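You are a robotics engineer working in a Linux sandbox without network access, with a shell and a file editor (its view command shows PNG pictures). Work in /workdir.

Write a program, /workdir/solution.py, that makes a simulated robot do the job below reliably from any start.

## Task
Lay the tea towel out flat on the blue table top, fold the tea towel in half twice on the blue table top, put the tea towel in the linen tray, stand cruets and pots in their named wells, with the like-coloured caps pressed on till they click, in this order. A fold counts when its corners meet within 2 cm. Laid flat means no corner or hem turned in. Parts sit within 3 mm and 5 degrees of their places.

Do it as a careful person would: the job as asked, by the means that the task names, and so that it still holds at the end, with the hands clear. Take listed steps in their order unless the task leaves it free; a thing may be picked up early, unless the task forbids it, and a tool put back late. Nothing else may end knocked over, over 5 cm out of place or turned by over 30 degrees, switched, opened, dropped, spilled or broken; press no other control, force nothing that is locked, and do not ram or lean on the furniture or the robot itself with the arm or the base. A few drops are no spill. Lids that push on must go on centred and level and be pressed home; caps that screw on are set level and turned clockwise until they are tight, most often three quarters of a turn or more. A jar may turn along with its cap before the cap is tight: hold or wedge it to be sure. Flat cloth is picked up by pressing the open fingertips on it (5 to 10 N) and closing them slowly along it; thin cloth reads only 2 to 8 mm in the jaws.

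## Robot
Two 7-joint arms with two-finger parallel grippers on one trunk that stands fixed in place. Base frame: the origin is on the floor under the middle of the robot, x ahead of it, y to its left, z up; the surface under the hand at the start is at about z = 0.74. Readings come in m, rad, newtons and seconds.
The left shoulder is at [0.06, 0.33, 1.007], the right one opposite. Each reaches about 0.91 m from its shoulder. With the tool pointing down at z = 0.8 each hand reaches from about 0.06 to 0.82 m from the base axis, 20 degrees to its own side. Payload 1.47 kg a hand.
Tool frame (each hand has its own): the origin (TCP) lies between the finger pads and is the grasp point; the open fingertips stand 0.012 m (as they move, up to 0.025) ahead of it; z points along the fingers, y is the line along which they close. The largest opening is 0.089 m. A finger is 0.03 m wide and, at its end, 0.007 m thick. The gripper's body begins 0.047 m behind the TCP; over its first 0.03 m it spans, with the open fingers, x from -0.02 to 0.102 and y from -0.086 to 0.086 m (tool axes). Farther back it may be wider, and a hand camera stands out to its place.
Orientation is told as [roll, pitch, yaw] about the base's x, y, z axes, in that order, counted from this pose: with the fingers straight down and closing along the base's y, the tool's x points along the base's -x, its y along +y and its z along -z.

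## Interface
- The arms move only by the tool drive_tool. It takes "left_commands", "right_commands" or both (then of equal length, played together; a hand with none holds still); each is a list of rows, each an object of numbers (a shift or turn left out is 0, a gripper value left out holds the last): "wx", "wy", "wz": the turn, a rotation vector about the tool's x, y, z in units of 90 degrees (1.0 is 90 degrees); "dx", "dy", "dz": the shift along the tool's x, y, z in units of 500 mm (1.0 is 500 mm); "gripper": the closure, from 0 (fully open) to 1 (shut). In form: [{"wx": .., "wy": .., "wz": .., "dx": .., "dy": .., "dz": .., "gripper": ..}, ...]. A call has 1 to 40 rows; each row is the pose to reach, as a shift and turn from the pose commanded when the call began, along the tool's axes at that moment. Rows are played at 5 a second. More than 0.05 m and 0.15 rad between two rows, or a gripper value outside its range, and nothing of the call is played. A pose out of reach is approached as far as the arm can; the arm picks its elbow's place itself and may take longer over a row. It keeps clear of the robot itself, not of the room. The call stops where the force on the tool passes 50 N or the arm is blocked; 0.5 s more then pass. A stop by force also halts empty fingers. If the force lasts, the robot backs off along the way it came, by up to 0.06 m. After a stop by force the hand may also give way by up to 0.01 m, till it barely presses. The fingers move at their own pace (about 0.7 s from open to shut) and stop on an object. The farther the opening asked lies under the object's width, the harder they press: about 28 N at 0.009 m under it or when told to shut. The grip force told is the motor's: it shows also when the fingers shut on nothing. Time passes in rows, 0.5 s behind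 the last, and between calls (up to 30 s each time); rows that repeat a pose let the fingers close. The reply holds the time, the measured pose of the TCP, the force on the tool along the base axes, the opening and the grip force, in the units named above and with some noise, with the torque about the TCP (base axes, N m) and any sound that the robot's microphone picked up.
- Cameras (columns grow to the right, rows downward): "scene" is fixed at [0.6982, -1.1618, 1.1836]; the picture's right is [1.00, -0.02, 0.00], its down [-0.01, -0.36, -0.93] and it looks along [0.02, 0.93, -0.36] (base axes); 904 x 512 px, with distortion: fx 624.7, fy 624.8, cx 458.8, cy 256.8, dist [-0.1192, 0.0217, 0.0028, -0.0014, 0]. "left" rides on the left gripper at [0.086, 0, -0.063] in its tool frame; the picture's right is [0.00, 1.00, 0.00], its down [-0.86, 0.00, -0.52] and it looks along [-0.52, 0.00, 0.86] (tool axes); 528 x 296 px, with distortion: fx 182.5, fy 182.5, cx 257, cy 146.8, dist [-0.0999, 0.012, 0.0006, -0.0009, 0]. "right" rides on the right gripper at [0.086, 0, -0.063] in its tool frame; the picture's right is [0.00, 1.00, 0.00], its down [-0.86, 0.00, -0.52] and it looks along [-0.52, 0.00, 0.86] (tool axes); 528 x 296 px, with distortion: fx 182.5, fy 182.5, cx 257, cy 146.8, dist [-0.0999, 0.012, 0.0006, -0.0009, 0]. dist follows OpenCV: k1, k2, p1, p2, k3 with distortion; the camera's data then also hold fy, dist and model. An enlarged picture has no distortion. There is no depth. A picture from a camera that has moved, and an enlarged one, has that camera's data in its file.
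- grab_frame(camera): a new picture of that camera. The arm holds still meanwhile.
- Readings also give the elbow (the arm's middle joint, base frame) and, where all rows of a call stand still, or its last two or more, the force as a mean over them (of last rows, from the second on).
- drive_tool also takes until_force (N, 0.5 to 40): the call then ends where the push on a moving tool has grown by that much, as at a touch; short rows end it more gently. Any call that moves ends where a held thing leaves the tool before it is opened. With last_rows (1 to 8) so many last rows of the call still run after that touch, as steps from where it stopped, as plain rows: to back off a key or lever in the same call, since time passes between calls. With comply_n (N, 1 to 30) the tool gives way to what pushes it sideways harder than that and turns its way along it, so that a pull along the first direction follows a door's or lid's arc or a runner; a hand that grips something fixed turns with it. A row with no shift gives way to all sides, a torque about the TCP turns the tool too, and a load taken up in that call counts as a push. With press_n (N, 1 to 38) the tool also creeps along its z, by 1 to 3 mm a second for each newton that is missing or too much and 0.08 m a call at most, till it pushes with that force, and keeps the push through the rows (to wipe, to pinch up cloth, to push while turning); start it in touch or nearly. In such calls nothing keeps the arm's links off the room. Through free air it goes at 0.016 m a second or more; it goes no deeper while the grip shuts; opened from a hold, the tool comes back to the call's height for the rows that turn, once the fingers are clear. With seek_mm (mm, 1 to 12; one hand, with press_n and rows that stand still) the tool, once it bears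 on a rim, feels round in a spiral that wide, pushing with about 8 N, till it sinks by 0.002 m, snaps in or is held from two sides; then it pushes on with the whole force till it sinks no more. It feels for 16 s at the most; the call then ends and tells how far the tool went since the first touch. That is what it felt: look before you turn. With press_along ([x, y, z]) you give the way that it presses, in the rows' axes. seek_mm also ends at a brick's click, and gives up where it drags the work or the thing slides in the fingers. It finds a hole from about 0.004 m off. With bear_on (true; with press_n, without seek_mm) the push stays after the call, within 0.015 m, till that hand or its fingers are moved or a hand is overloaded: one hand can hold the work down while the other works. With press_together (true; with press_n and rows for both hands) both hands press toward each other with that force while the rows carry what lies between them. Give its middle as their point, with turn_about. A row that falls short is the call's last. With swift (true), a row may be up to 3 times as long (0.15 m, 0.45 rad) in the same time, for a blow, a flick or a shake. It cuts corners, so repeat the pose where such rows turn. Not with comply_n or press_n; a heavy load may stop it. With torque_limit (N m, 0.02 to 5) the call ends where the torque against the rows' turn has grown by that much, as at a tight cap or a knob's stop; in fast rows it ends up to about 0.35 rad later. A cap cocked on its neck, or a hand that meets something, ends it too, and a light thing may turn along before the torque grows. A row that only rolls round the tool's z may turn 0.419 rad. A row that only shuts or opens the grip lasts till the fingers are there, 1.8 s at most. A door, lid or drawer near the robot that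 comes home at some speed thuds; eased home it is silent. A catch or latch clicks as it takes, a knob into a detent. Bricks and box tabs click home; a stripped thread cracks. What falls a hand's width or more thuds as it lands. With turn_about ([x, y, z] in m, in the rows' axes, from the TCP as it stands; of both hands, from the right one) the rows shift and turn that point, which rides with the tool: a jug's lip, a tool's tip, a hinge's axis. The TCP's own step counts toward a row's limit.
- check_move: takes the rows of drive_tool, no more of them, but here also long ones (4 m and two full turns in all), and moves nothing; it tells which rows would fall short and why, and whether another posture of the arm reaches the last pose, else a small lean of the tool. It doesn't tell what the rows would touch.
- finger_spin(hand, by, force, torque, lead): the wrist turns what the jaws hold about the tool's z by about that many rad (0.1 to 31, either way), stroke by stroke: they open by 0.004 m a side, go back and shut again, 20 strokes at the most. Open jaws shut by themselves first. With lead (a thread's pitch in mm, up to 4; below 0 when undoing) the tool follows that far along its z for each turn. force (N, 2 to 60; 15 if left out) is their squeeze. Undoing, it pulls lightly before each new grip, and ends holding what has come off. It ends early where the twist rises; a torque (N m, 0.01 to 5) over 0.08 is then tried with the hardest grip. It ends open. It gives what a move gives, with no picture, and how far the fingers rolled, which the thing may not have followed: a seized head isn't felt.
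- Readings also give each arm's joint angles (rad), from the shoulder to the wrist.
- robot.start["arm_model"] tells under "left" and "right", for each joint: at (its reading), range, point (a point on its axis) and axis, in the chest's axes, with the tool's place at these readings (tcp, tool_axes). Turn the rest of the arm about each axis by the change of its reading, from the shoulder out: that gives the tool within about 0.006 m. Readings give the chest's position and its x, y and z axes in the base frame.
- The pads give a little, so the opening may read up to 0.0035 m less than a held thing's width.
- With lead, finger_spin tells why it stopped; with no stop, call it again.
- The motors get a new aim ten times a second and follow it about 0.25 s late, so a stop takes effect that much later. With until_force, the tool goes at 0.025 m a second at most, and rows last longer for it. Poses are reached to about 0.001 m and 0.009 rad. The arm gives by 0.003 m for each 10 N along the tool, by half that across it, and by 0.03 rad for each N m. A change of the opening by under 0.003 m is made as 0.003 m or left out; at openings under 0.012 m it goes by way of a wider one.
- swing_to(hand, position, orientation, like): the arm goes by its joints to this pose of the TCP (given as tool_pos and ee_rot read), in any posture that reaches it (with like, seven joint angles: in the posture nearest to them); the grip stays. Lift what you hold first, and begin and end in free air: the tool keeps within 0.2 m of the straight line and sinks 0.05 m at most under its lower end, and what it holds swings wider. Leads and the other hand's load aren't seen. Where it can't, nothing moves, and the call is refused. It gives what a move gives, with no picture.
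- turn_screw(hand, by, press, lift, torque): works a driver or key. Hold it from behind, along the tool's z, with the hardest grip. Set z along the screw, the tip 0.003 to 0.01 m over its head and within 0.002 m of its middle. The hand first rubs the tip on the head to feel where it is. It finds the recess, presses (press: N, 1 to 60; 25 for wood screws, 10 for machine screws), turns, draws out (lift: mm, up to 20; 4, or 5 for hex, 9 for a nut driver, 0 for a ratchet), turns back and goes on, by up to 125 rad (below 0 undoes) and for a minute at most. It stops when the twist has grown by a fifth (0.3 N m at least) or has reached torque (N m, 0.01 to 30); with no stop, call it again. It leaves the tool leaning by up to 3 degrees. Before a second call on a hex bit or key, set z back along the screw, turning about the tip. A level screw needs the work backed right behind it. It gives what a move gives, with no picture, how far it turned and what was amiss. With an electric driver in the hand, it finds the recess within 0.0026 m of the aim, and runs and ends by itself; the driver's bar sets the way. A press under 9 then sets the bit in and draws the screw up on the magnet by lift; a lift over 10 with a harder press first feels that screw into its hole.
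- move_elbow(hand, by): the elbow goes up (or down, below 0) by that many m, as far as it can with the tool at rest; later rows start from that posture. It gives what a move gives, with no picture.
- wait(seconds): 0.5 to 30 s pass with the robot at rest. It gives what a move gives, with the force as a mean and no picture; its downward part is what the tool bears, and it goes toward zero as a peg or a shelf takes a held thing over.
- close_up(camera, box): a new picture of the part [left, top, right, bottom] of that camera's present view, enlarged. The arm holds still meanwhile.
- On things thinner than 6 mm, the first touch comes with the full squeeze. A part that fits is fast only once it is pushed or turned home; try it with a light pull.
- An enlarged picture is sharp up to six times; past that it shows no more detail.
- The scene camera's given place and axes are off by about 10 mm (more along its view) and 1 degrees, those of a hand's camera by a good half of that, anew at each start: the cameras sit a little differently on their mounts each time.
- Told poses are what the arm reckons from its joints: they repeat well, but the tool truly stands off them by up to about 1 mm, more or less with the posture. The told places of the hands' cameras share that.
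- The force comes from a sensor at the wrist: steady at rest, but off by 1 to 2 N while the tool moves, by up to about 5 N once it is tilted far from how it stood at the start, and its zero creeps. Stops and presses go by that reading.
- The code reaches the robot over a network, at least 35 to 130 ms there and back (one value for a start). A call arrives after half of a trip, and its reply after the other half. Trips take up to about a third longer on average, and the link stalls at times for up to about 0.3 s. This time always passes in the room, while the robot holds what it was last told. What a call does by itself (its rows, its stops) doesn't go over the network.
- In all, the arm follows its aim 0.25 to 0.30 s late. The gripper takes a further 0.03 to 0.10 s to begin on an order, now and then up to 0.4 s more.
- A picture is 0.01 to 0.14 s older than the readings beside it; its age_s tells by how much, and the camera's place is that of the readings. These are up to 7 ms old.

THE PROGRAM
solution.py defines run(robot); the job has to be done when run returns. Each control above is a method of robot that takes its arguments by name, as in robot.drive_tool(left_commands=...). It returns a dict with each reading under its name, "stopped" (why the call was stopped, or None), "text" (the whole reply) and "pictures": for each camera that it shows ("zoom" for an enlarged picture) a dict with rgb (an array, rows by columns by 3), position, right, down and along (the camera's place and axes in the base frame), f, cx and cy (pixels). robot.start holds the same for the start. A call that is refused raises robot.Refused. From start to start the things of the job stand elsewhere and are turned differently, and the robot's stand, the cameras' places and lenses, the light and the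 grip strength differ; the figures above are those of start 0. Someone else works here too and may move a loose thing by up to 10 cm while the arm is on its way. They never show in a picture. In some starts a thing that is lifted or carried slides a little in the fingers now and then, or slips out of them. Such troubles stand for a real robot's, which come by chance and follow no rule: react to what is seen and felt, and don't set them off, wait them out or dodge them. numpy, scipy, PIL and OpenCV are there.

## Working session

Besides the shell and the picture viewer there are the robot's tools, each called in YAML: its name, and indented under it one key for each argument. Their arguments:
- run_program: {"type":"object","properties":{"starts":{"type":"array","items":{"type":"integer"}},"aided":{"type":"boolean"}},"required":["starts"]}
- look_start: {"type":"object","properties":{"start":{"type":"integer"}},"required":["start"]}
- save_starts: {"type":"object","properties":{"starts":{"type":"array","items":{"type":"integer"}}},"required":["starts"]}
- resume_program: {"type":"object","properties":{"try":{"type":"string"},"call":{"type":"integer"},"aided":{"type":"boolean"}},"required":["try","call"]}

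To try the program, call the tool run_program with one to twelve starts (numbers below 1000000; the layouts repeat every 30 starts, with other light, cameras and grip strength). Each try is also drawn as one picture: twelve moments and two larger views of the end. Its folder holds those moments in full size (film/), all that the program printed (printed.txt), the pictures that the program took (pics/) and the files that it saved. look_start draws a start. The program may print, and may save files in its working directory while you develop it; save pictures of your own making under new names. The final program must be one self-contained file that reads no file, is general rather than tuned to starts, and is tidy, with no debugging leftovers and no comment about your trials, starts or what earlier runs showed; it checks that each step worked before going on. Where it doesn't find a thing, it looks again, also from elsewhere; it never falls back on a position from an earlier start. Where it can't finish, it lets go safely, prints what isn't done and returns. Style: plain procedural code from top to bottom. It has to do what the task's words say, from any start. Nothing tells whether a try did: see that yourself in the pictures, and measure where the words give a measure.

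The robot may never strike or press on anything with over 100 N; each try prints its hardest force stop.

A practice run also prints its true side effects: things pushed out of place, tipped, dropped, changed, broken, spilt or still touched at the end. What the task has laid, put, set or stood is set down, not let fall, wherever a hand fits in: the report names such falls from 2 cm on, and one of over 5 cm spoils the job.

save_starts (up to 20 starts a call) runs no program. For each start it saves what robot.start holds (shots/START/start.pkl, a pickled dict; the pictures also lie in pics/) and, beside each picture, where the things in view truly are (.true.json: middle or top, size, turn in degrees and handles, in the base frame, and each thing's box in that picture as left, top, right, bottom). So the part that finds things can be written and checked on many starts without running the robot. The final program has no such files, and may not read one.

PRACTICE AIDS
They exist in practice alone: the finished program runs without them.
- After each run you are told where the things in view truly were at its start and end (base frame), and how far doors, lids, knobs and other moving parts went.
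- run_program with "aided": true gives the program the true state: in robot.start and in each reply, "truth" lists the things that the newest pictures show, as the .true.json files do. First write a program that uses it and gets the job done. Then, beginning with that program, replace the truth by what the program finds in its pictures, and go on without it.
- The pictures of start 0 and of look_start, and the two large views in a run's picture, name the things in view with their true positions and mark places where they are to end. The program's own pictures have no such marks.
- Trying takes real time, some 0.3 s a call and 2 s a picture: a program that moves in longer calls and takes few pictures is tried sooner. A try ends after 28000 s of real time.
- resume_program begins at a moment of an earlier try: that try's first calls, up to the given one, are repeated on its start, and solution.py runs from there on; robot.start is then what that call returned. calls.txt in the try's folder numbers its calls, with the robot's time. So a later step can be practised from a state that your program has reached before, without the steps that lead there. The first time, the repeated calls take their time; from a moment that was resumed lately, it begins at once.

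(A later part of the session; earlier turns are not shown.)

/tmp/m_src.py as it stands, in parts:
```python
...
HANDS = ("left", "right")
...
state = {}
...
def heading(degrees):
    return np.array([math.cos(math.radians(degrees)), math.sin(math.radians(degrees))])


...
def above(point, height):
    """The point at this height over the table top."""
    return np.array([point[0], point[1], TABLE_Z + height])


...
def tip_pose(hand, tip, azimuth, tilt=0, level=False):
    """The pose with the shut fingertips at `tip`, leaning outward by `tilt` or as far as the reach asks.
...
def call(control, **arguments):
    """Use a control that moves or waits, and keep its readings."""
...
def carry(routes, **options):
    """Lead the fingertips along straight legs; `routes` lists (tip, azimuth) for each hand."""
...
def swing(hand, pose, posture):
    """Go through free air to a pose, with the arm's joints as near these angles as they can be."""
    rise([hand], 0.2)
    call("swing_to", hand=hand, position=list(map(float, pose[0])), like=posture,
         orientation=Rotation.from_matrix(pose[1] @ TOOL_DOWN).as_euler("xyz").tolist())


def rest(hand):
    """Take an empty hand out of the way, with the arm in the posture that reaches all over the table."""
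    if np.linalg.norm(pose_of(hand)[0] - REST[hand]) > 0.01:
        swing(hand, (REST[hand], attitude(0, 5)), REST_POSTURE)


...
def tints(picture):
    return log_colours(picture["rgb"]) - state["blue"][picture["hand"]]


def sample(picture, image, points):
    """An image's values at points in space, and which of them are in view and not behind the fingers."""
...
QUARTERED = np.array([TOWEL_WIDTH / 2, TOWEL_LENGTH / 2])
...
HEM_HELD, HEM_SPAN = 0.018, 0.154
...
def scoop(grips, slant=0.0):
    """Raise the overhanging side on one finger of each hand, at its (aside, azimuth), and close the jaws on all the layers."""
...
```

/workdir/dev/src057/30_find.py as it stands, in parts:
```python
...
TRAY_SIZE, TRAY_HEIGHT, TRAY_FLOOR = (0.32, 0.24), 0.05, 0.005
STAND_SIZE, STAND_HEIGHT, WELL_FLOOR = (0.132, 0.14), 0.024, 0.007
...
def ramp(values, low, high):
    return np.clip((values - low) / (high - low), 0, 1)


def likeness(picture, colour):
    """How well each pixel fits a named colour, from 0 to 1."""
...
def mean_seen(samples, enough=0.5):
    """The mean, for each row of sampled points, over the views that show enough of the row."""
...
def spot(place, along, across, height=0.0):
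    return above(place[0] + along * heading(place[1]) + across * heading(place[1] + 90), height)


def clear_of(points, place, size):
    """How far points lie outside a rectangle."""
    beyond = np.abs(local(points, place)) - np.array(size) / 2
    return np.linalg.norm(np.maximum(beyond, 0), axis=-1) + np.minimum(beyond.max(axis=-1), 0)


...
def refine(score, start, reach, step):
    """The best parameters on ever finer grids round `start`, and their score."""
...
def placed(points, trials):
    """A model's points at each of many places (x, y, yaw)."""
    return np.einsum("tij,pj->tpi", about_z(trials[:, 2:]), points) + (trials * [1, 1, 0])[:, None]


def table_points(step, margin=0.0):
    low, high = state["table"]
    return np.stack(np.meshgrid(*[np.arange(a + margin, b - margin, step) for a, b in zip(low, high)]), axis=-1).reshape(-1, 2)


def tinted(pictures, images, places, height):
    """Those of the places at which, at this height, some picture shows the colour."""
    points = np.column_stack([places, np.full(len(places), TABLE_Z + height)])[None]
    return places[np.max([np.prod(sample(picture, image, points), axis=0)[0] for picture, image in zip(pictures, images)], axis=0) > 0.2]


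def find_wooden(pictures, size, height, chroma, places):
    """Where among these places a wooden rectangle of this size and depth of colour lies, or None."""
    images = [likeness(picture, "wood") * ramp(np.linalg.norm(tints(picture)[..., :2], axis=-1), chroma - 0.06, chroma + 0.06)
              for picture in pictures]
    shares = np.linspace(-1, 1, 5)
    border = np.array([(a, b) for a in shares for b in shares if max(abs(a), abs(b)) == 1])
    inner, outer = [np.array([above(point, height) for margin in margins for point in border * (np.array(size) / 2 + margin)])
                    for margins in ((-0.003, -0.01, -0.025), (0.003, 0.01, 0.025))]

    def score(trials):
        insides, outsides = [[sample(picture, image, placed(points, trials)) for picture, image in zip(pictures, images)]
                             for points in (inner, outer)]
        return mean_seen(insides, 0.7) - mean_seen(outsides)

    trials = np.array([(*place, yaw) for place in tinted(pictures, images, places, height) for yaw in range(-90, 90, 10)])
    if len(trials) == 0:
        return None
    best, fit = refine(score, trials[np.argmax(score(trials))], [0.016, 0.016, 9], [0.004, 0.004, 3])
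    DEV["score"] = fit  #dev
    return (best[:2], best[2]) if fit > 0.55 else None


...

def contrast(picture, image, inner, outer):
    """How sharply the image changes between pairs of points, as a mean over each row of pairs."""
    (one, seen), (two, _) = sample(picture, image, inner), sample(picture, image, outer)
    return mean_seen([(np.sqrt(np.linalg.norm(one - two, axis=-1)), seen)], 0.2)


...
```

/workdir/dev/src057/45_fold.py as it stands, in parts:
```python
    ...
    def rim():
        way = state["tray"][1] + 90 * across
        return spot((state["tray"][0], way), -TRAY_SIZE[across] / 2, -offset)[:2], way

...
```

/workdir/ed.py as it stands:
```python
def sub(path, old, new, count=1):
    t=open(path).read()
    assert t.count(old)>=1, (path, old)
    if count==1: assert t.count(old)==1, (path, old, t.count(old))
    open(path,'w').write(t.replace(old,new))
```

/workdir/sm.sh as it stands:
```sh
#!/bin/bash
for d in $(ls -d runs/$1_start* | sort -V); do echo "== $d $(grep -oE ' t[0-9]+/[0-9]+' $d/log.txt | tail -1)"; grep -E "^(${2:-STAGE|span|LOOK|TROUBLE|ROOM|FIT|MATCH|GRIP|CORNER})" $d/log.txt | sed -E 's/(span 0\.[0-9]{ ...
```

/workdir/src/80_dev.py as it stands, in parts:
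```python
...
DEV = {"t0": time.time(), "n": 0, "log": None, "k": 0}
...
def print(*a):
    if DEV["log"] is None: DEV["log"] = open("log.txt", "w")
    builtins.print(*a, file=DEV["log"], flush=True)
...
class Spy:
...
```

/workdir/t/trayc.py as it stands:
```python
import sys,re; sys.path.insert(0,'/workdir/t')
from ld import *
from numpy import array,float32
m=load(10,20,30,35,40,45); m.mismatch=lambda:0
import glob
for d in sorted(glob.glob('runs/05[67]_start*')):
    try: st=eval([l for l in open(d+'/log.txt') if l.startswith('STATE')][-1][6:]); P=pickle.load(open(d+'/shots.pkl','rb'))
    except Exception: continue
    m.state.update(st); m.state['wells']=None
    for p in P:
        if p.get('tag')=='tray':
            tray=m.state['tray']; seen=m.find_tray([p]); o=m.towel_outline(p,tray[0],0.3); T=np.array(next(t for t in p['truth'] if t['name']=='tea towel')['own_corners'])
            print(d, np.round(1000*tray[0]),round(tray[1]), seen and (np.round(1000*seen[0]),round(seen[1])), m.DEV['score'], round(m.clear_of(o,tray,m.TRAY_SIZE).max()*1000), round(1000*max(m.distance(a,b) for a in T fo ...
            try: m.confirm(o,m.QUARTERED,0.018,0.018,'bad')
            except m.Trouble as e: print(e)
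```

View /workdir/v.png

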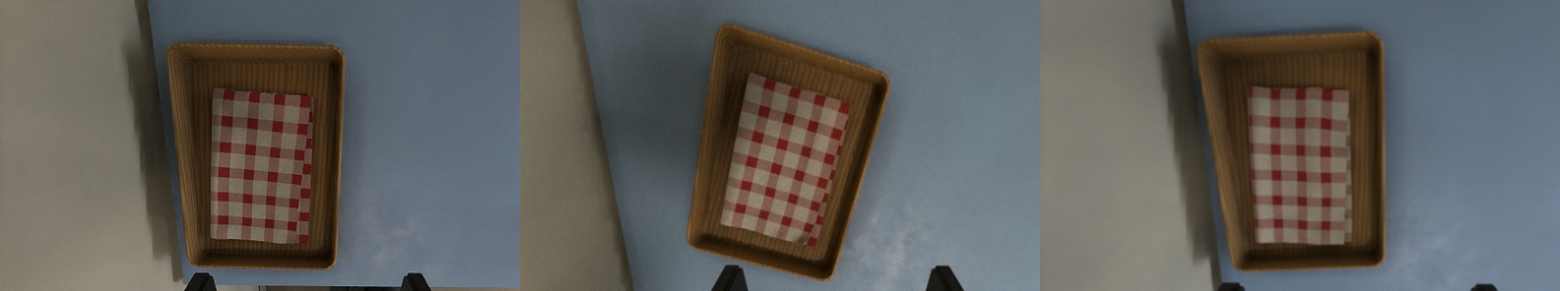

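run_program:
  starts: [5,18,12,29,14,7,19,8,1]
  aided: true

```text
start 5: the program ran to its end; ended at 74 s after 22 calls; force stops 0; side effects: none; picture: runs/058_start5/film.png
truly, at the start (base frame, m): tea towel middle [0.383, -0.003, 0.76], its own corners [[0.509, 0.019, 0.742], [0.419, 0.047, 0.741], [0.277, -0.126, 0.745], [0.336, -0.026, 0.758]], 20% lying open; blue table top top [0.58, 0.05, 0.74], turned 90.0 degrees; linen tray top [0.564, 0.334, 0.745], turned -156.0 degrees; wooden cruet stand middle [0.679, -0.36, 0.752], turned 118.0 degrees; oil cruet middle [0.326, -0.401, 0.791], turned 71.0 degrees; vinegar cruet middle [0.297, -0.152, 0.791], turned 153.0 degrees; salt pot middle [0.468, -0.351, 0.77], turned -114.0 degrees; pepper pot middle [0.517, -0.095, 0.77], turned -41.0 degrees; green cruet cap middle [0.491, -0.227, 0.75], turned 52.0 degrees; purple cruet cap middle [0.343, -0.222, 0.75], turned 53.0 degrees; linen tray middle [0.564, 0.334, 0.765], turned -156.0 degrees
truly, at the end (base frame, m): tea towel middle [0.388, -0.002, 0.759], its own corners [[0.509, 0.02, 0.742], [0.419, 0.047, 0.741], [0.295, -0.113, 0.77], [0.36, -0.025, 0.762]], 20% lying open; blue table top top [0.58, 0.05, 0.74], turned 90.0 degrees; linen tray top [0.564, 0.334, 0.745], turned -156.0 degrees; wooden cruet stand middle [0.679, -0.36, 0.752], turned 118.0 degrees; oil cruet middle [0.326, -0.401, 0.791], turned 71.0 degrees; vinegar cruet middle [0.297, -0.152, 0.791], turned 153.0 degrees; salt pot middle [0.468, -0.351, 0.77], turned -114.0 degrees; pepper pot middle [0.517, -0.095, 0.77], turned -41.0 degrees; green cruet cap middle [0.491, -0.227, 0.75], turned 52.0 degrees; purple cruet cap middle [0.343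, -0.222, 0.75], turned 53.0 degrees; red thumb nut middle [0.37, -0.59, 0.748], turned 90.0 degrees; red thumb nut middle [0.46, -0.59, 0.748], turned 90.0 degrees; linen tray middle [0.564, 0.334, 0.765], turned -156.0 degrees; silver trough middle [0.35, -0.653, 0.748], turned -90.0 degrees; silver trough middle [0.35, -0.719, 0.748], turned -90.0 degrees; silver trough middle [0.53, -0.653, 0.748], turned -90.0 degrees

start 18: the program ran to its end; ended at 72 s after 22 calls; force stops 0; side effects: none; picture: runs/058_start18/film.png
truly, at the start (base frame, m): tea towel middle [0.498, -0.032, 0.761], its own corners [[0.629, 0.0, 0.741], [0.53, 0.008, 0.741], [0.385, -0.137, 0.741], [0.459, 0.01, 0.77]], 21% lying open; blue table top top [0.63, -0.05, 0.74], turned 90.0 degrees; linen tray top [0.474, 0.238, 0.745], turned -177.0 degrees; wooden cruet stand middle [0.65, -0.475, 0.752], turned 109.0 degrees; oil cruet middle [0.384, -0.455, 0.791], turned -162.0 degrees; vinegar cruet middle [0.516, -0.239, 0.791], turned 43.0 degrees; salt pot middle [0.337, -0.562, 0.77], turned 152.0 degrees; pepper pot middle [0.408, -0.354, 0.77], turned -80.0 degrees; green cruet cap middle [0.346, -0.201, 0.75], turned -87.0 degrees; purple cruet cap middle [0.432, -0.216, 0.75], turned 47.0 degrees; linen tray middle [0.474, 0.238, 0.765], turned -177.0 degrees; red thumb nut middle [0.51, -0.69, 0.748], turned 90.0 degrees; red thumb nut middle [0.42, -0.69, 0.748], turned 90.0 degrees
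truly, at the end (base frame, m): tea towel middle [0.499, -0.033, 0.76], its own corners [[0.629, 0.0, 0.741], [0.53, 0.008, 0.741], [0.397, -0.138, 0.741], [0.457, 0.009, 0.771]], 21% lying open; blue table top top [0.63, -0.05, 0.74], turned 90.0 degrees; linen tray top [0.474, 0.238, 0.745], turned -177.0 degrees; wooden cruet stand middle [0.65, -0.475, 0.752], turned 109.0 degrees; oil cruet middle [0.384, -0.455, 0.791], turned -162.0 degrees; vinegar cruet middle [0.516, -0.239, 0.791], turned 43.0 degrees; salt pot middle [0.337, -0.562, 0.77], turned 152.0 degrees; pepper pot middle [0.408, -0.354, 0.77], turned -80.0 degrees; green cruet cap middle [0.346, -0.201, 0.75], turned -87.0 degrees; purple cruet cap middle [0.432, -0.216, 0.75], turned 47.0 degrees; linen tray middle [0.474, 0.238, 0.765], turned -177.0 degrees; red thumb nut middle [0.42, -0.69, 0.748], turned 90.0 degrees; red thumb nut middle [0.51, -0.69, 0.748], turned 90.0 degrees; silver trough middle [0.4, -0.753, 0.748], turned -90.0 degrees

start 12: the program ran to its end; ended at 70 s after 21 calls; force stops 0; side effects: none; picture: runs/058_start12/film.png
truly, at the start (base frame, m): tea towel middle [0.556, -0.058, 0.759], its own corners [[0.676, -0.079, 0.741], [0.598, -0.031, 0.741], [0.411, -0.123, 0.741], [0.451, -0.112, 0.741]], 19% lying open; blue table top top [0.68, -0.05, 0.74], turned 90.0 degrees; linen tray top [0.623, 0.226, 0.745], turned -155.0 degrees; wooden cruet stand middle [0.82, -0.466, 0.752], turned -88.0 degrees; oil cruet middle [0.548, -0.543, 0.791], turned 26.0 degrees; vinegar cruet middle [0.568, -0.238, 0.791], turned 173.0 degrees; salt pot middle [0.417, -0.557, 0.77], turned -13.0 degrees; pepper pot middle [0.376, -0.345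, 0.77], turned -36.0 degrees; green cruet cap middle [0.637, -0.319, 0.75], turned 86.0 degrees; purple cruet cap middle [0.435, -0.344, 0.75], turned 64.0 degrees; linen tray middle [0.623, 0.226, 0.765], turned -155.0 degrees
truly, at the end (base frame, m): tea towel middle [0.556, -0.058, 0.759], its own corners [[0.676, -0.079, 0.741], [0.598, -0.031, 0.741], [0.411, -0.123, 0.741], [0.451, -0.112, 0.741]], 19% lying open; blue table top top [0.68, -0.05, 0.74], turned 90.0 degrees; linen tray top [0.623, 0.226, 0.745], turned -155.0 degrees; wooden cruet stand middle [0.82, -0.466, 0.752], turned -88.0 degrees; oil cruet middle [0.548, -0.543, 0.791], turned 26.0 degrees; vinegar cruet middle [0.568, -0.238, 0.791], turned 173.0 degrees; salt pot middle [0.417, -0.557, 0.77], turned -13.0 degrees; pepper pot middle [0.376, -0.345, 0.77], turned -36.0 degrees; green cruet cap middle [0.637, -0.319, 0.75], turned 86.0 degrees; purple cruet cap middle [0.435, -0.344, 0.75], turned 64.0 degrees; red thumb nut middle [0.47, -0.69, 0.748], turned 90.0 degrees; linen tray middle [0.623, 0.226, 0.765], turned -155.0 degrees; silver trough middle [0.45, -0.753, 0.748], turned -90.0 degrees; red thumb nut middle [0.56, -0.69, 0.748], turned 90.0 degrees

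start 29: the program ran to its end; ended at 72 s after 21 calls; force stops 0; side effects: none; picture: runs/058_start29/film.png
truly, at the start (base frame, m): tea towel middle [0.499, -0.068, 0.76], its own corners [[0.609, -0.026, 0.741], [0.517, -0.001, 0.741], [0.415, -0.192, 0.765], [0.416, -0.183, 0.749]], 21% lying open; blue table top top [0.68, -0.05, 0.74], turned 90.0 degrees; linen tray top [0.559, 0.203, 0.745], turned -152.0 degrees; wooden cruet stand middle [0.765, -0.285, 0.752], turned 178.0 degrees; oil cruet middle [0.47, -0.18, 0.791], turned 179.0 degrees; vinegar cruet middle [0.453, -0.252, 0.791], turned -74.0 degrees; salt pot middle [0.437, -0.474, 0.77], turned 144.0 degrees; pepper pot middle [0.421, -0.571, 0.77], turned -100.0 degrees; green cruet cap middle [0.604, -0.396, 0.75], turned 166.0 degrees; purple cruet cap middle [0.62, -0.281, 0.75], turned 101.0 degrees; linen tray middle [0.559, 0.203, 0.765], turned -152.0 degrees
truly, at the end (base frame, m): tea towel middle [0.502, -0.067, 0.759], its own corners [[0.609, -0.026, 0.741], [0.517, -0.001, 0.741], [0.423, -0.194, 0.766], [0.425, -0.183, 0.75]], 21% lying open; blue table top top [0.68, -0.05, 0.74], turned 90.0 degrees; linen tray top [0.559, 0.203, 0.745], turned -152.0 degrees; wooden cruet stand middle [0.765, -0.285, 0.752], turned 178.0 degrees; oil cruet middle [0.47, -0.18, 0.791], turned 179.0 degrees; vinegar cruet middle [0.453, -0.252, 0.791], turned -74.0 degrees; salt pot middle [0.437, -0.474, 0.77], turned 144.0 degrees; pepper pot middle [0.421, -0.571, 0.77], turned -100.0 degrees; green cruet cap middle [0.604, -0.396, 0.75], turned 166.0 degrees; purple cruet cap middle [0.62, -0.281, 0.75], turned 101.0 degrees; linen tray middle [0.559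, 0.203, 0.765], turned -152.0 degrees; red thumb nut middle [0.47, -0.69, 0.748], turned 90.0 degrees; silver trough middle [0.45, -0.753, 0.748], turned -90.0 degrees

start 14: the program ran to its end; ended at 71 s after 22 calls; force stops 0; side effects: none; picture: runs/058_start14/film.png
truly, at the start (base frame, m): tea towel middle [0.496, 0.125, 0.758], its own corners [[0.633, 0.071, 0.743], [0.566, 0.152, 0.741], [0.355, 0.06, 0.741], [0.44, 0.146, 0.767]], 23% lying open; blue table top top [0.68, 0.1, 0.74], turned 90.0 degrees; linen tray top [0.657, 0.488, 0.745], turned -178.0 degrees; wooden cruet stand middle [0.667, -0.278, 0.752], turned -86.0 degrees; oil cruet middle [0.455, -0.315, 0.791], turned -127.0 degrees; vinegar cruet middle [0.732, -0.023, 0.791], turned 17.0 degrees; salt pot middle [0.52, -0.219, 0.77], turned -129.0 degrees; pepper pot middle [0.562, -0.091, 0.77], turned -162.0 degrees; green cruet cap middle [0.544, -0.336, 0.75], turned -81.0 degrees; purple cruet cap middle [0.463, -0.173, 0.75], turned 14.0 degrees
truly, at the end (base frame, m): tea towel middle [0.496, 0.125, 0.758], its own corners [[0.633, 0.071, 0.743], [0.566, 0.152, 0.741], [0.355, 0.06, 0.741], [0.44, 0.146, 0.767]], 23% lying open; blue table top top [0.68, 0.1, 0.74], turned 90.0 degrees; linen tray top [0.657, 0.488, 0.745], turned -178.0 degrees; wooden cruet stand middle [0.667, -0.278, 0.752], turned -86.0 degrees; oil cruet middle [0.455, -0.315, 0.791], turned -127.0 degrees; vinegar cruet middle [0.732, -0.023, 0.791], turned 17.0 degrees; salt pot middle [0.52, -0.219, 0.77], turned -129.0 degrees; pepper pot middle [0.562, -0.091, 0.77], turned -162.0 degrees; green cruet cap middle [0.544, -0.336, 0.75], turned -81.0 degrees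; purple cruet cap middle [0.463, -0.173, 0.75], turned 14.0 degrees; red thumb nut middle [0.47, -0.54, 0.748], turned 90.0 degrees; silver trough middle [0.45, -0.603, 0.748], turned -90.0 degrees; silver trough middle [0.45, -0.669, 0.748], turned -90.0 degrees; red thumb nut middle [0.56, -0.54, 0.748], turned 90.0 degrees; silver trough middle [0.45, -0.735, 0.748], turned -90.0 degrees

start 7: the program ran to its end; ended at 70 s after 22 calls; force stops 0; side effects: none; picture: runs/058_start7/film.png
truly, at the start (base frame, m): tea towel middle [0.634, 0.037, 0.758], its own corners [[0.765, 0.062, 0.741], [0.675, 0.086, 0.741], [0.514, -0.063, 0.777], [0.531, -0.071, 0.758]], 22% lying open; blue table top top [0.78, 0.05, 0.74], turned 90.0 degrees; linen tray top [0.695, 0.412, 0.745], turned -174.0 degrees; wooden cruet stand middle [0.734, -0.323, 0.752], turned -91.0 degrees; oil cruet middle [0.601, -0.362, 0.791], turned 176.0 degrees; vinegar cruet middle [0.496, -0.307, 0.791], turned 77.0 degrees; salt pot middle [0.538, -0.413, 0.77], turned -29.0 degrees; pepper pot middle [0.613, -0.167, 0.77], turned -3.0 degrees; green cruet cap middle [0.635, -0.446, 0.75], turned 177.0 degrees; purple cruet cap middle [0.73, -0.172, 0.75], turned 51.0 degrees; red thumb nut middle [0.57, -0.59, 0.748], turned 90.0 degrees; red thumb nut middle [0.66, -0.59, 0.748], turned 90.0 degrees; silver trough middle [0.55, -0.653, 0.748], turned -90.0 degrees
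truly, at the end (base frame, m): tea towel middle [0.635, 0.037, 0.758], its own corners [[0.765, 0.062, 0.741], [0.675, 0.086, 0.741], [0.517, -0.071, 0.766], [0.534, -0.073, 0.762]], 22% lying open; blue table top top [0.78, 0.05, 0.74], turned 90.0 degrees; linen tray top [0.695, 0.412, 0.745], turned -174.0 degrees; wooden cruet stand middle [0.734, -0.323, 0.752], turned -91.0 degrees; oil cruet middle [0.601, -0.362, 0.791], turned 176.0 degrees; vinegar cruet middle [0.496, -0.307, 0.791], turned 77.0 degrees; salt pot middle [0.538, -0.413, 0.77], turned -29.0 degrees; pepper pot middle [0.613, -0.167, 0.77], turned -3.0 degrees; green cruet cap middle [0.635, -0.446, 0.75], turned 177.0 degrees; purple cruet cap middle [0.73, -0.172, 0.75], turned 51.0 degrees; red thumb nut middle [0.57, -0.59, 0.748], turned 90.0 degrees; silver trough middle [0.55, -0.653, 0.748], turned -90.0 degrees

start 19: the program ran to its end; ended at 27 s after 9 calls; force stops 0; side effects: none; picture: runs/058_start19/film.png
truly, at the start (base frame, m): tea towel middle [0.576, -0.07, 0.759], its own corners [[0.671, -0.034, 0.741], [0.591, 0.004, 0.741], [0.494, -0.194, 0.765], [0.504, -0.034, 0.761]], 21% lying open; blue table top top [0.63, -0.05, 0.74], turned 90.0 degrees; linen tray top [0.529, 0.239, 0.745], turned 158.0 degrees; wooden cruet stand middle [0.692, -0.399, 0.752], turned -34.0 degrees; oil cruet middle [0.335, -0.339, 0.791], turned -148.0 degrees; vinegar cruet middle [0.535, -0.387, 0.791], turned 46.0 degrees; salt pot middle [0.433, -0.184, 0.77], turned -46.0 degrees; pepper pot middle [0.451, -0.396, 0.77], turned -7.0 degrees; green cruet cap middle [0.393, -0.523, 0.75], turned -48.0 degrees; purple cruet cap middle [0.545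, -0.263, 0.75], turned -84.0 degrees; linen tray middle [0.529, 0.239, 0.765], turned 158.0 degrees
truly, at the end (base frame, m): tea towel middle [0.576, -0.07, 0.759], its own corners [[0.671, -0.034, 0.741], [0.591, 0.004, 0.741], [0.494, -0.194, 0.765], [0.504, -0.034, 0.761]], 21% lying open; blue table top top [0.63, -0.05, 0.74], turned 90.0 degrees; linen tray top [0.529, 0.239, 0.745], turned 158.0 degrees; wooden cruet stand middle [0.692, -0.399, 0.752], turned -34.0 degrees; oil cruet middle [0.335, -0.339, 0.791], turned -148.0 degrees; vinegar cruet middle [0.535, -0.387, 0.791], turned 46.0 degrees; salt pot middle [0.433, -0.184, 0.77], turned -46.0 degrees; pepper pot middle [0.451, -0.396, 0.77], turned -7.0 degrees; green cruet cap middle [0.393, -0.523, 0.75], turned -48.0 degrees; purple cruet cap middle [0.545, -0.263, 0.75], turned -84.0 degrees; linen tray middle [0.529, 0.239, 0.765], turned 158.0 degrees; red thumb nut middle [0.42, -0.69, 0.748], turned 90.0 degrees; red thumb nut middle [0.51, -0.69, 0.748], turned 90.0 degrees; silver trough middle [0.4, -0.753, 0.748], turned -90.0 degrees

start 8: the program ran to its end; ended at 39 s after 12 calls; force stops 0; side effects: none; picture: runs/058_start8/film.png
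truly, at the start (base frame, m): tea towel middle [0.497, 0.132, 0.762], its own corners [[0.614, 0.165, 0.743], [0.523, 0.195, 0.741], [0.409, 0.01, 0.746], [0.452, 0.121, 0.768]], 20% lying open; blue table top top [0.63, 0.1, 0.74], turned 90.0 degrees; linen tray top [0.471, 0.424, 0.745], turned -178.0 degrees; wooden cruet stand middle [0.759, -0.173, 0.752], turned 89.0 degrees; oil cruet middle [0.636, -0.116, 0.791], turned -167.0 degrees; vinegar cruet middle [0.4, -0.195, 0.791], turned 37.0 degrees; salt pot middle [0.449, -0.091, 0.77], turned 109.0 degrees; pepper pot middle [0.315, -0.258, 0.77], turned -142.0 degrees; green cruet cap middle [0.677, -0.311, 0.75], turned -151.0 degrees; purple cruet cap middle [0.369, -0.371, 0.75], turned -51.0 degrees; red thumb nut middle [0.42, -0.54, 0.748], turned 90.0 degrees; linen tray middle [0.471, 0.424, 0.765], turned -178.0 degrees
truly, at the end (base frame, m): tea towel middle [0.497, 0.132, 0.762], its own corners [[0.614, 0.165, 0.743], [0.523, 0.195, 0.741], [0.409, 0.01, 0.746], [0.452, 0.121, 0.768]], 20% lying open; blue table top top [0.63, 0.1, 0.74], turned 90.0 degrees; linen tray top [0.471, 0.424, 0.745], turned -178.0 degrees; wooden cruet stand middle [0.759, -0.173, 0.752], turned 89.0 degrees; oil cruet middle [0.636, -0.116, 0.791], turned -167.0 degrees; vinegar cruet middle [0.4, -0.195, 0.791], turned 37.0 degrees; salt pot middle [0.449, -0.091, 0.77], turned 109.0 degrees; pepper pot middle [0.315, -0.258, 0.77], turned -142.0 degrees; green cruet cap middle [0.677, -0.311, 0.75], turned -151.0 degrees; purple cruet cap middle [0.369, -0.371, 0.75], turned -51.0 degrees; red thumb nut middle [0.42, -0.54, 0.748], turned 90.0 degrees; silver trough middle [0.4, -0.603, 0.748], turned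 -90.0 degrees; linen tray middle [0.471, 0.424, 0.765], turned -178.0 degrees; red thumb nut middle [0.51, -0.54, 0.748], turned 90.0 degrees; silver trough middle [0.4, -0.669, 0.748], turned -90.0 degrees; silver trough middle [0.4, -0.735, 0.748], turned -90.0 degrees

start 1: the program ran to its end; ended at 38 s after 12 calls; force stops 0; side effects: none; picture: runs/058_start1/film.png
truly, at the start (base frame, m): tea towel middle [0.617, 0.092, 0.762], its own corners [[0.741, 0.092, 0.742], [0.657, 0.135, 0.741], [0.49, 0.009, 0.776], [0.575, 0.096, 0.78]], 18% lying open; blue table top top [0.73, 0.05, 0.74], turned 90.0 degrees; linen tray top [0.691, 0.447, 0.745], turned 178.0 degrees; wooden cruet stand middle [0.772, -0.218, 0.752], turned 110.0 degrees; oil cruet middle [0.485, -0.371, 0.791], turned -10.0 degrees; vinegar cruet middle [0.595, -0.367, 0.791], turned -153.0 degrees; salt pot middle [0.779, -0.397, 0.77], turned 6.0 degrees; pepper pot middle [0.43, -0.164, 0.77], turned 32.0 degrees; green cruet cap middle [0.505, -0.17, 0.75], turned -157.0 degrees; purple cruet cap middle [0.569, -0.434, 0.75], turned -77.0 degrees; silver trough middle [0.5, -0.653, 0.748], turned -90.0 degrees; red thumb nut middle [0.52, -0.59, 0.748], turned 90.0 degrees; silver trough middle [0.5, -0.719, 0.748], turned -90.0 degrees; silver trough middle [0.5, -0.785, 0.748], turned -90.0 degrees; red thumb nut middle [0.61, -0.59, 0.748], turned 90.0 degrees
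truly, at the end (base frame, m): tea towel middle [0.617, 0.092, 0.762], its own corners [[0.741, 0.092, 0.742], [0.657, 0.135, 0.741], [0.49, 0.009, 0.776], [0.575, 0.096, 0.78]], 18% lying open; blue table top top [0.73, 0.05, 0.74], turned 90.0 degrees; linen tray top [0.691, 0.447, 0.745], turned 178.0 degrees; wooden cruet stand middle [0.772, -0.218, 0.752], turned 110.0 degrees; oil cruet middle [0.485, -0.371, 0.791], turned -10.0 degrees; vinegar cruet middle [0.595, -0.367, 0.791], turned -153.0 degrees; salt pot middle [0.779, -0.397, 0.77], turned 6.0 degrees; pepper pot middle [0.43, -0.164, 0.77], turned 32.0 degrees; green cruet cap middle [0.505, -0.17, 0.75], turned -157.0 degrees; purple cruet cap middle [0.569, -0.434, 0.75], turned -77.0 degrees; red thumb nut middle [0.52, -0.59, 0.748], turned 90.0 degrees; silver trough middle [0.5, -0.653, 0.748], turned -90.0 degrees; silver trough middle [0.5, -0.719, 0.748], turned -90.0 degrees; red thumb nut middle [0.61, -0.59, 0.748], turned 90.0 degrees
```

```bash
cd /workdir; for s in 5 18 12 29 14 7 19 8 1; do echo "== $s"; grep -v -E 'swing<rest|GRIP|TRAY|set_gap|rise' runs/058_start$s/log.txt | sed -E 's/ t[0-9]+\/[0-9]+//; s/ g[0-9.]+\/[0-9]+//; s/ F\[[^]]*\]//' | cut -c1-230; done
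```

```text
== 5
CASE 0.23 0.02
3 swing<scoop L[268,20,916] E[-50,330,1284] J[19,-28,44,150,5,43,-32]
4 scoop<put_in_tray L[246,20,744] E[30,215,1280] J[-53,-17,120,157,-15,8,-6]
5 scoop<put_in_tray L[233,20,782] E[38,270,1298] J[-16,-9,82,158,-26,17,2]
7 put_in_tray L[340,19,1056] E[27,310,1302] J[13,-14,31,115,7,77,-48]
8 lead<put_in_tray L[354,265,1055] E[-64,200,1245] J[-37,-45,34,133,23,87,101]
9 lead<put_in_tray L[639,390,786] E[257,444,1198] J[-38,42,38,99,-32,51,128]
10 open_ahead<put_in_tray L[658,399,786] E[269,444,1185] J[-36,45,37,93,-32,53,126]
CASE 0.23 -0.06
13 swing<scoop L[268,-60,915] E[1,280,1294] J[-1,-16,68,136,-3,43,-21]
14 scoop<put_in_tray L[246,-59,745] E[8,171,1253] J[-58,-27,132,142,7,15,-19]
15 scoop<put_in_tray L[233,-60,782] E[2,206,1271] J[-46,-21,120,143,1,21,-14]
17 put_in_tray L[341,-60,1055] E[89,285,1300] J[-52,-1,106,102,1,78,-36]
18 lead<put_in_tray L[355,265,1056] E[-16,471,1258] J[-127,41,152,133,-18,85,146]
19 lead<put_in_tray L[640,391,788] E[279,243,1189] J[-149,-45,136,98,37,54,85]
20 open_ahead<put_in_tray L[660,400,788] E[292,253,1177] J[-153,-47,138,92,36,56,86]
== 18
CASE 0.28 -0.02
3 swing<scoop L[318,-20,915] E[28,299,1301] J[14,-12,45,139,-11,41,-24]
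4 scoop<put_in_tray L[296,-20,744] E[186,254,1266] J[18,21,39,140,-69,30,27]
5 scoop<put_in_tray L[283,-20,782] E[144,270,1286] J[14,12,46,144,-55,29,17]
7 put_in_tray L[390,-21,1056] E[99,292,1300] J[-3,1,50,102,-1,78,-43]
8 lead<put_in_tray L[252,249,1057] E[-130,155,1155] J[-37,-69,28,141,27,104,74]
9 lead<put_in_tray L[564,265,786] E[200,156,1204] J[-117,-43,119,116,49,52,68]
10 open_ahead<put_in_tray L[586,267,785] E[215,157,1193] J[-121,-46,120,111,49,54,68]
CASE 0.28 -0.11
13 swing<scoop L[317,-110,916] E[144,274,1287] J[7,13,62,120,-36,53,-1]
14 scoop<put_in_tray L[297,-112,744] E[227,216,1225] J[24,35,43,123,-68,42,27]
15 scoop<put_in_tray L[283,-109,782] E[204,232,1248] J[21,28,48,125,-60,43,23]
17 put_in_tray L[390,-112,1056] E[209,272,1258] J[4,27,66,83,-25,86,-21]
18 lead<put_in_tray L[253,249,1057] E[-131,159,1157] J[-36,-69,28,141,27,103,74]
19 lead<put_in_tray L[564,265,786] E[200,160,1208] J[-118,-42,120,116,48,51,68]
20 open_ahead<put_in_tray L[586,266,786] E[216,160,1196] J[-121,-45,121,111,48,53,69]
== 12
CASE 0.33 -0.02
3 swing<scoop L[368,-21,916] E[65,291,1302] J[6,-5,47,134,-17,40,-25]
4 scoop<put_in_tray L[346,-20,744] E[202,255,1258] J[17,24,34,135,-68,29,20]
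5 scoop<put_in_tray L[333,-20,782] E[166,269,1278] J[14,16,40,139,-56,29,12]
7 put_in_tray L[441,-20,1055] E[158,298,1286] J[-7,13,56,93,-11,80,-40]
8 lead<put_in_tray L[414,153,1055] E[-4,242,1284] J[-33,-27,48,119,20,81,123]
9 lead<put_in_tray L[655,262,839] E[274,403,1200] J[-28,42,45,92,-33,61,141] STOP stopped in row 22 (left hand): the arm was blocked; the commanded pose is now the measured
TROUBLE stopped in row 22 (left hand): the arm was blocked; the commanded pose is now the measured one []
CASE 0.33 -0.12
12 swing<scoop L[368,-120,915] E[184,267,1270] J[8,21,58,112,-43,56,-2]
13 scoop<put_in_tray L[345,-120,744] E[245,218,1211] J[22,39,42,117,-67,43,20]
14 scoop<put_in_tray L[333,-120,782] E[225,229,1234] J[20,33,46,119,-61,45,17]
16 put_in_tray L[440,-120,1055] E[236,246,1232] J[12,35,59,70,-30,91,-24]
17 lead<put_in_tray L[414,152,1056] E[1,264,1291] J[-25,-23,42,119,16,79,127]
18 lead<put_in_tray L[696,285,786] E[307,387,1163] J[-19,50,33,82,-29,57,135]
19 open_ahead<put_in_tray L[716,295,787] E[317,384,1146] J[-18,53,32,75,-29,60,133]
== 29
CASE 0.33 -0.06
3 swing<scoop L[368,-60,915] E[107,282,1297] J[12,4,45,126,-26,44,-16]
4 scoop<put_in_tray L[346,-61,744] E[206,231,1247] J[25,27,31,128,-63,32,18]
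5 scoop<put_in_tray L[334,-59,782] E[177,248,1268] J[23,20,35,132,-55,32,13]
7 put_in_tray L[442,-60,1055] E[185,278,1272] J[5,19,50,85,-15,83,-35]
8 lead<put_in_tray L[354,119,1055] E[-50,259,1275] J[-17,-33,41,124,21,82,133]
9 lead<put_in_tray L[630,265,786] E[271,388,1209] J[-23,39,34,102,-28,49,142]
10 open_ahead<put_in_tray L[648,276,786] E[281,390,1198] J[-22,41,33,97,-28,51,140]
CASE 0.33 -0.14
13 swing<scoop L[368,-140,915] E[210,260,1254] J[9,28,62,107,-49,61,2]
14 scoop<put_in_tray L[346,-141,745] E[258,212,1195] J[21,43,46,112,-69,48,21]
15 scoop<put_in_tray L[333,-140,782] E[244,225,1216] J[19,38,50,115,-65,50,19]
17 put_in_tray L[440,-141,1056] E[246,226,1215] J[17,40,61,63,-34,94,-22]
18 lead<put_in_tray L[355,119,1056] E[-55,233,1264] J[-26,-37,46,123,25,85,129]
19 lead<put_in_tray L[595,246,831] E[238,400,1235] J[-33,32,47,109,-30,52,147] STOP stopped in row 22 (left hand): the arm was blocked; the commanded pose is now the measured
TROUBLE stopped in row 22 (left hand): the arm was blocked; the commanded pose is now the measured one []
== 14
CASE 0.33 0.03
3 swing<scoop L[368,30,915] E[37,316,1303] J[24,-12,25,142,-14,38,-31]
4 scoop<put_in_tray L[346,30,745] E[169,262,1275] J[23,16,22,144,-67,20,17]
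5 scoop<put_in_tray L[333,30,782] E[128,279,1292] J[20,7,28,148,-51,21,5]
7 put_in_tray L[441,30,1056] E[107,296,1299] J[11,1,28,101,-1,78,-52]
8 lead<put_in_tray L[435,502,1055] E[50,319,1304] J[-31,-13,5,116,1,77,66]
9 lead<put_in_tray L[746,513,788] E[322,414,1121] J[-19,58,8,61,-8,57,81]
10 open_ahead<put_in_tray L[768,514,788] E[336,411,1084] J[-18,65,7,47,-8,63,81]
CASE 0.33 -0.02
13 swing<scoop L[368,-20,916] E[64,291,1302] J[5,-5,48,134,-16,40,-25]
14 scoop<put_in_tray L[347,-20,744] E[203,256,1257] J[17,24,35,135,-67,29,19]
15 scoop<put_in_tray L[333,-20,781] E[166,269,1278] J[14,16,40,139,-57,30,13]
17 put_in_tray L[440,-21,1056] E[157,297,1287] J[-6,12,56,93,-11,80,-40]
18 lead<put_in_tray L[438,502,1053] E[69,289,1302] J[-61,-15,32,116,8,78,60]
19 lead<put_in_tray L[745,511,787] E[313,448,1110] J[-30,61,28,60,-29,60,90]
20 open_ahead<put_in_tray L[767,513,787] E[330,435,1076] J[-26,67,27,47,-28,65,87]
== 7
CASE 0.43 0.0
3 swing<scoop L[468,0,916] E[153,308,1289] J[-15,11,59,122,-33,43,-24]
4 scoop<put_in_tray L[447,-1,745] E[250,285,1232] J[4,33,39,125,-71,32,8]
5 scoop<put_in_tray L[433,0,781] E[220,293,1256] J[0,25,43,129,-62,32,3]
7 put_in_tray L[541,0,1055] E[242,296,1240] J[-3,32,56,72,-26,89,-41]
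8 lead<put_in_tray L[472,410,1056] E[65,287,1302] J[-51,-14,36,114,9,78,78]
9 lead<put_in_tray L[780,444,787] E[324,426,1106] J[-25,61,29,61,-31,54,100]
10 open_ahead<put_in_tray L[802,446,786] E[339,410,1072] J[-21,69,28,47,-30,60,98]
CASE 0.43 -0.05
13 swing<scoop L[468,-50,915] E[196,298,1270] J[-6,21,58,113,-43,51,-15]
14 scoop<put_in_tray L[446,-51,745] E[265,265,1213] J[9,38,40,117,-69,37,8]
15 scoop<put_in_tray L[433,-50,783] E[241,273,1236] J[6,32,44,120,-62,39,5]
17 put_in_tray L[541,-49,1055] E[260,259,1215] J[8,39,54,61,-31,93,-37]
18 lead<put_in_tray L[474,411,1056] E[65,291,1302] J[-49,-14,34,114,8,78,78]
19 lead<put_in_tray L[781,442,787] E[324,423,1107] J[-25,61,28,61,-30,54,100]
20 open_ahead<put_in_tray L[802,445,787] E[339,410,1074] J[-21,68,28,48,-29,59,97]
== 19
CASE 0.28 -0.07
3 swing<scoop L[318,-70,915] E[81,283,1300] J[-4,-1,66,129,-22,45,-12]
4 scoop<put_in_tray L[295,-70,744] E[221,241,1241] J[17,30,46,131,-69,39,28]
5 scoop<put_in_tray L[283,-70,783] E[193,256,1263] J[13,23,52,133,-61,40,23]
7 put_in_tray L[390,-70,1055] E[187,304,1275] J[-11,21,75,92,-21,83,-25]
8 lead<put_in_tray L[368,80,1056] E[123,430,1280] J[-78,29,130,118,-22,81,27] STOP stopped in row 10 (left hand): the arm was blocked (forearm on something outside); the com
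TROUBLE stopped in row 10 (left hand): the arm was blocked (forearm on something outside); the commanded pose is now the measured one []
== 8
CASE 0.28 0.0
3 swing<scoop L[317,0,916] E[-9,297,1295] J[6,-19,51,143,-1,40,-33]
4 scoop<put_in_tray L[296,1,744] E[204,282,1263] J[3,23,52,143,-75,33,29]
5 scoop<put_in_tray L[284,0,782] E[149,289,1288] J[-3,12,61,147,-58,30,19]
7 put_in_tray L[389,1,1056] E[157,360,1287] J[-48,20,104,105,-19,80,-30]
8 lead<put_in_tray L[250,438,1056] E[-148,476,1163] J[-151,67,151,140,-28,102,103]
9 lead<put_in_tray L[560,449,785] E[189,502,1213] J[-65,40,56,115,-45,50,109]
10 open_ahead<put_in_tray L[582,449,785] E[205,502,1202] J[-61,43,54,110,-44,52,108]
== 1
CASE 0.38 0
3 swing<scoop L[418,0,915] E[93,293,1301] J[21,-1,26,131,-21,39,-28]
4 scoop<put_in_tray L[396,0,745] E[195,246,1259] J[26,23,18,133,-60,21,8]
5 scoop<put_in_tray L[384,0,782] E[165,262,1277] J[23,15,23,137,-51,25,2]
7 put_in_tray L[490,-1,1056] E[171,283,1279] J[9,15,34,87,-8,81,-47]
8 lead<put_in_tray L[473,478,1057] E[73,330,1304] J[-26,-8,6,111,1,77,68]
9 lead<put_in_tray L[779,465,787] E[330,395,1115] J[-15,59,8,61,-9,51,81]
10 open_ahead<put_in_tray L[800,464,787] E[343,390,1077] J[-13,66,7,47,-8,57,81]
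```

```bash
cd /workdir && python3 - <<'E'
from ed import sub
F='src/30_find.py'
s=open(F).read(); a=s.index('def find_wooden'); b=s.index('def contrast')
s=s[:a]+'''def woodiness(pictures, chroma):
    """How well each pixel fits wood with this depth of colour."""
    return [likeness(picture, "wood") * ramp(np.linalg.norm(tints(picture)[..., :2], axis=-1), chroma - 0.06, chroma + 0.06)
            for picture in pictures]


def find_wooden(pictures, images, size, height, places):
    """Where among these places a wooden rectangle of this size lies, or None."""
    shares = np.linspace(-1, 1, 5)
    border = np.array([(a, b) for a in shares for b in shares if max(abs(a), abs(b)) == 1])
    inner, outer = [np.array([above(point, height) for margin in margins for point in border * (np.array(size) / 2 + margin)])
                    for margins in ((-0.003, -0.01, -0.025), (0.003, 0.01, 0.025))]

    def score(trials):
        insides, outsides = [[sample(picture, image, placed(points, trials)) for picture, image in zip(pictures, images)]
                             for points in (inner, outer)]
        return mean_seen(insides, 0.7) - mean_seen(outsides)

    trials = np.array([(*place, yaw) for place in places for yaw in range(-90, 90, 10)])
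    if len(trials) == 0:
        return None
    best, fit = refine(score, trials[np.argmax(score(trials))], [0.016, 0.016, 9], [0.004, 0.004, 3])
    DEV["score"] = fit  #dev
    return (best[:2], best[2]) if fit > 0.55 else None


def find_tray(pictures):
    return find_wooden(pictures, woodiness(pictures, 0.5), TRAY_SIZE, TRAY_HEIGHT, table_points(0.015, 0.11))


def find_stand(pictures):
    places, images = table_points(0.01, 0.05), woodiness(pictures, 0.3)
    places = tinted(pictures, images, places[clear_of(places, state["tray"], TRAY_SIZE) > 0.06], STAND_HEIGHT)
    return find_wooden(pictures, images, STAND_SIZE, STAND_HEIGHT, places)


'''+s[b:]
open(F,'w').write(s)
E
time python3 t/trayc.py | grep runs
cat > src/94_probe.py <<'E'
def run(robot):
    state.update(robot=Spy(robot), reading=robot.start, mount={hand: np.zeros(6) for hand in HANDS}, things={}, heap=[], wells=None, done=[], taken=None)
    DEV["joints"] = 1
    g = globals(); g["check_holds"] = lambda *a: 0; g["peek"] = lambda *a: 0
    front, tray, y = {5: (.23, (.564, .334, 24), -0.04), 18: (.28, (.474, .238, 3), -0.09), 12: (.33, (.623, .226, 25), -0.04), 29: (.33, (.559, .203, 28), -0.12),
                       7: (.43, (.695, .412, 6), -0.02), 19: (.28, (.529, .239, -22), -0.07), 8: (.28, (.471, .424, 2), 0.0)}[DEV["id"]]
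    state["table"] = (np.array([front, -.5]), np.array([front + .7, .5])); state["tray"] = np.array(tray[:2]), tray[2]
    offset, length = -0.022, QUARTERED[1] - HEM_HELD
    grip = np.array([front, y]), 0; rim = spot(state["tray"], -TRAY_SIZE[0] / 2, -offset)[:2], state["tray"][1]
    for case in ([0, -0.5, 0, 2.1, 0, 1.4, 1.6], [0.7, -0.5, -0.8, 2.1, 0, 1.4, 1.9], "elbow"):
        print("CASE", case)
        try:
            rest("right"); rest("left")
            scoop({"left": (grip[0][1], -90)})
            carry({"left": [(spot(grip, share * length / 2, 0, share * (length + 0.07)), -90) for share in (0.4, 1)]}, step=0.03)
            if case == "elbow":
                call("move_elbow", hand="left", by=0.2)
                for az in (0, rim[1] + 90):
                    carry({"left": [(spot(rim, -0.06, 0, length + 0.07), az)]}, step=0.035)
                call("move_elbow", hand="left", by=0.2)
            else:
                swing("left", tip_pose("left", spot(rim, -0.06, 0, length + 0.07), rim[1] + 90), case)
            st = [(length - outside) * heading(slope) + [0, TRAY_HEIGHT] for slope, outside in ((110, 0.04), (70, 0.04), (45, 0.04), (20, 0.028), (2, 0.004))] + [(length + 0.031, 0.022)]
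            for part in (st[:2], st[2:3], st[3:4], st[4:]):
                carry({"left": [(spot(rim, along, 0, height), rim[1] + 90) for along, height in part]}, step=0.022)
        except (Trouble, robot.Refused) as e:
            print("TROUBLE", e)
    rest("left")
E
python3 build.py 10 20 30 35 40 45 50 80 94
```

```text
runs/056_start13 [596. 388.] -1 (array([595., 388.]), -1) 0.8723998864491781 -23 23
runs/056_start14 [660. 490.] 2 (array([659., 489.]), 2) 0.9280111893363621 -23 35
runs/056_start16 [658. 331.] 22 (array([657., 330.]), 20) 0.9212727648146609 -23 10
runs/056_start26 [537. 307.] -15 (array([536., 305.]), -14) 0.8930585384368896 -31 21
runs/057_start17 [634. 269.] 1 (array([635., 265.]), 3) 0.9127213614327567 -18 10
runs/057_start20 [545. 337.] -16 (array([545., 336.]), -16) 0.8710508346557617 -17 9
runs/057_start26 [536. 308.] -15 (array([536., 305.]), -15) 0.828977902730306 124 171
runs/057_start26 [536. 308.] -15 (array([536., 305.]), -14) 0.7480554580688477 62 150
1996 lines
real	0m11.552s
user	0m9.460s
sys	0m1.614s
```

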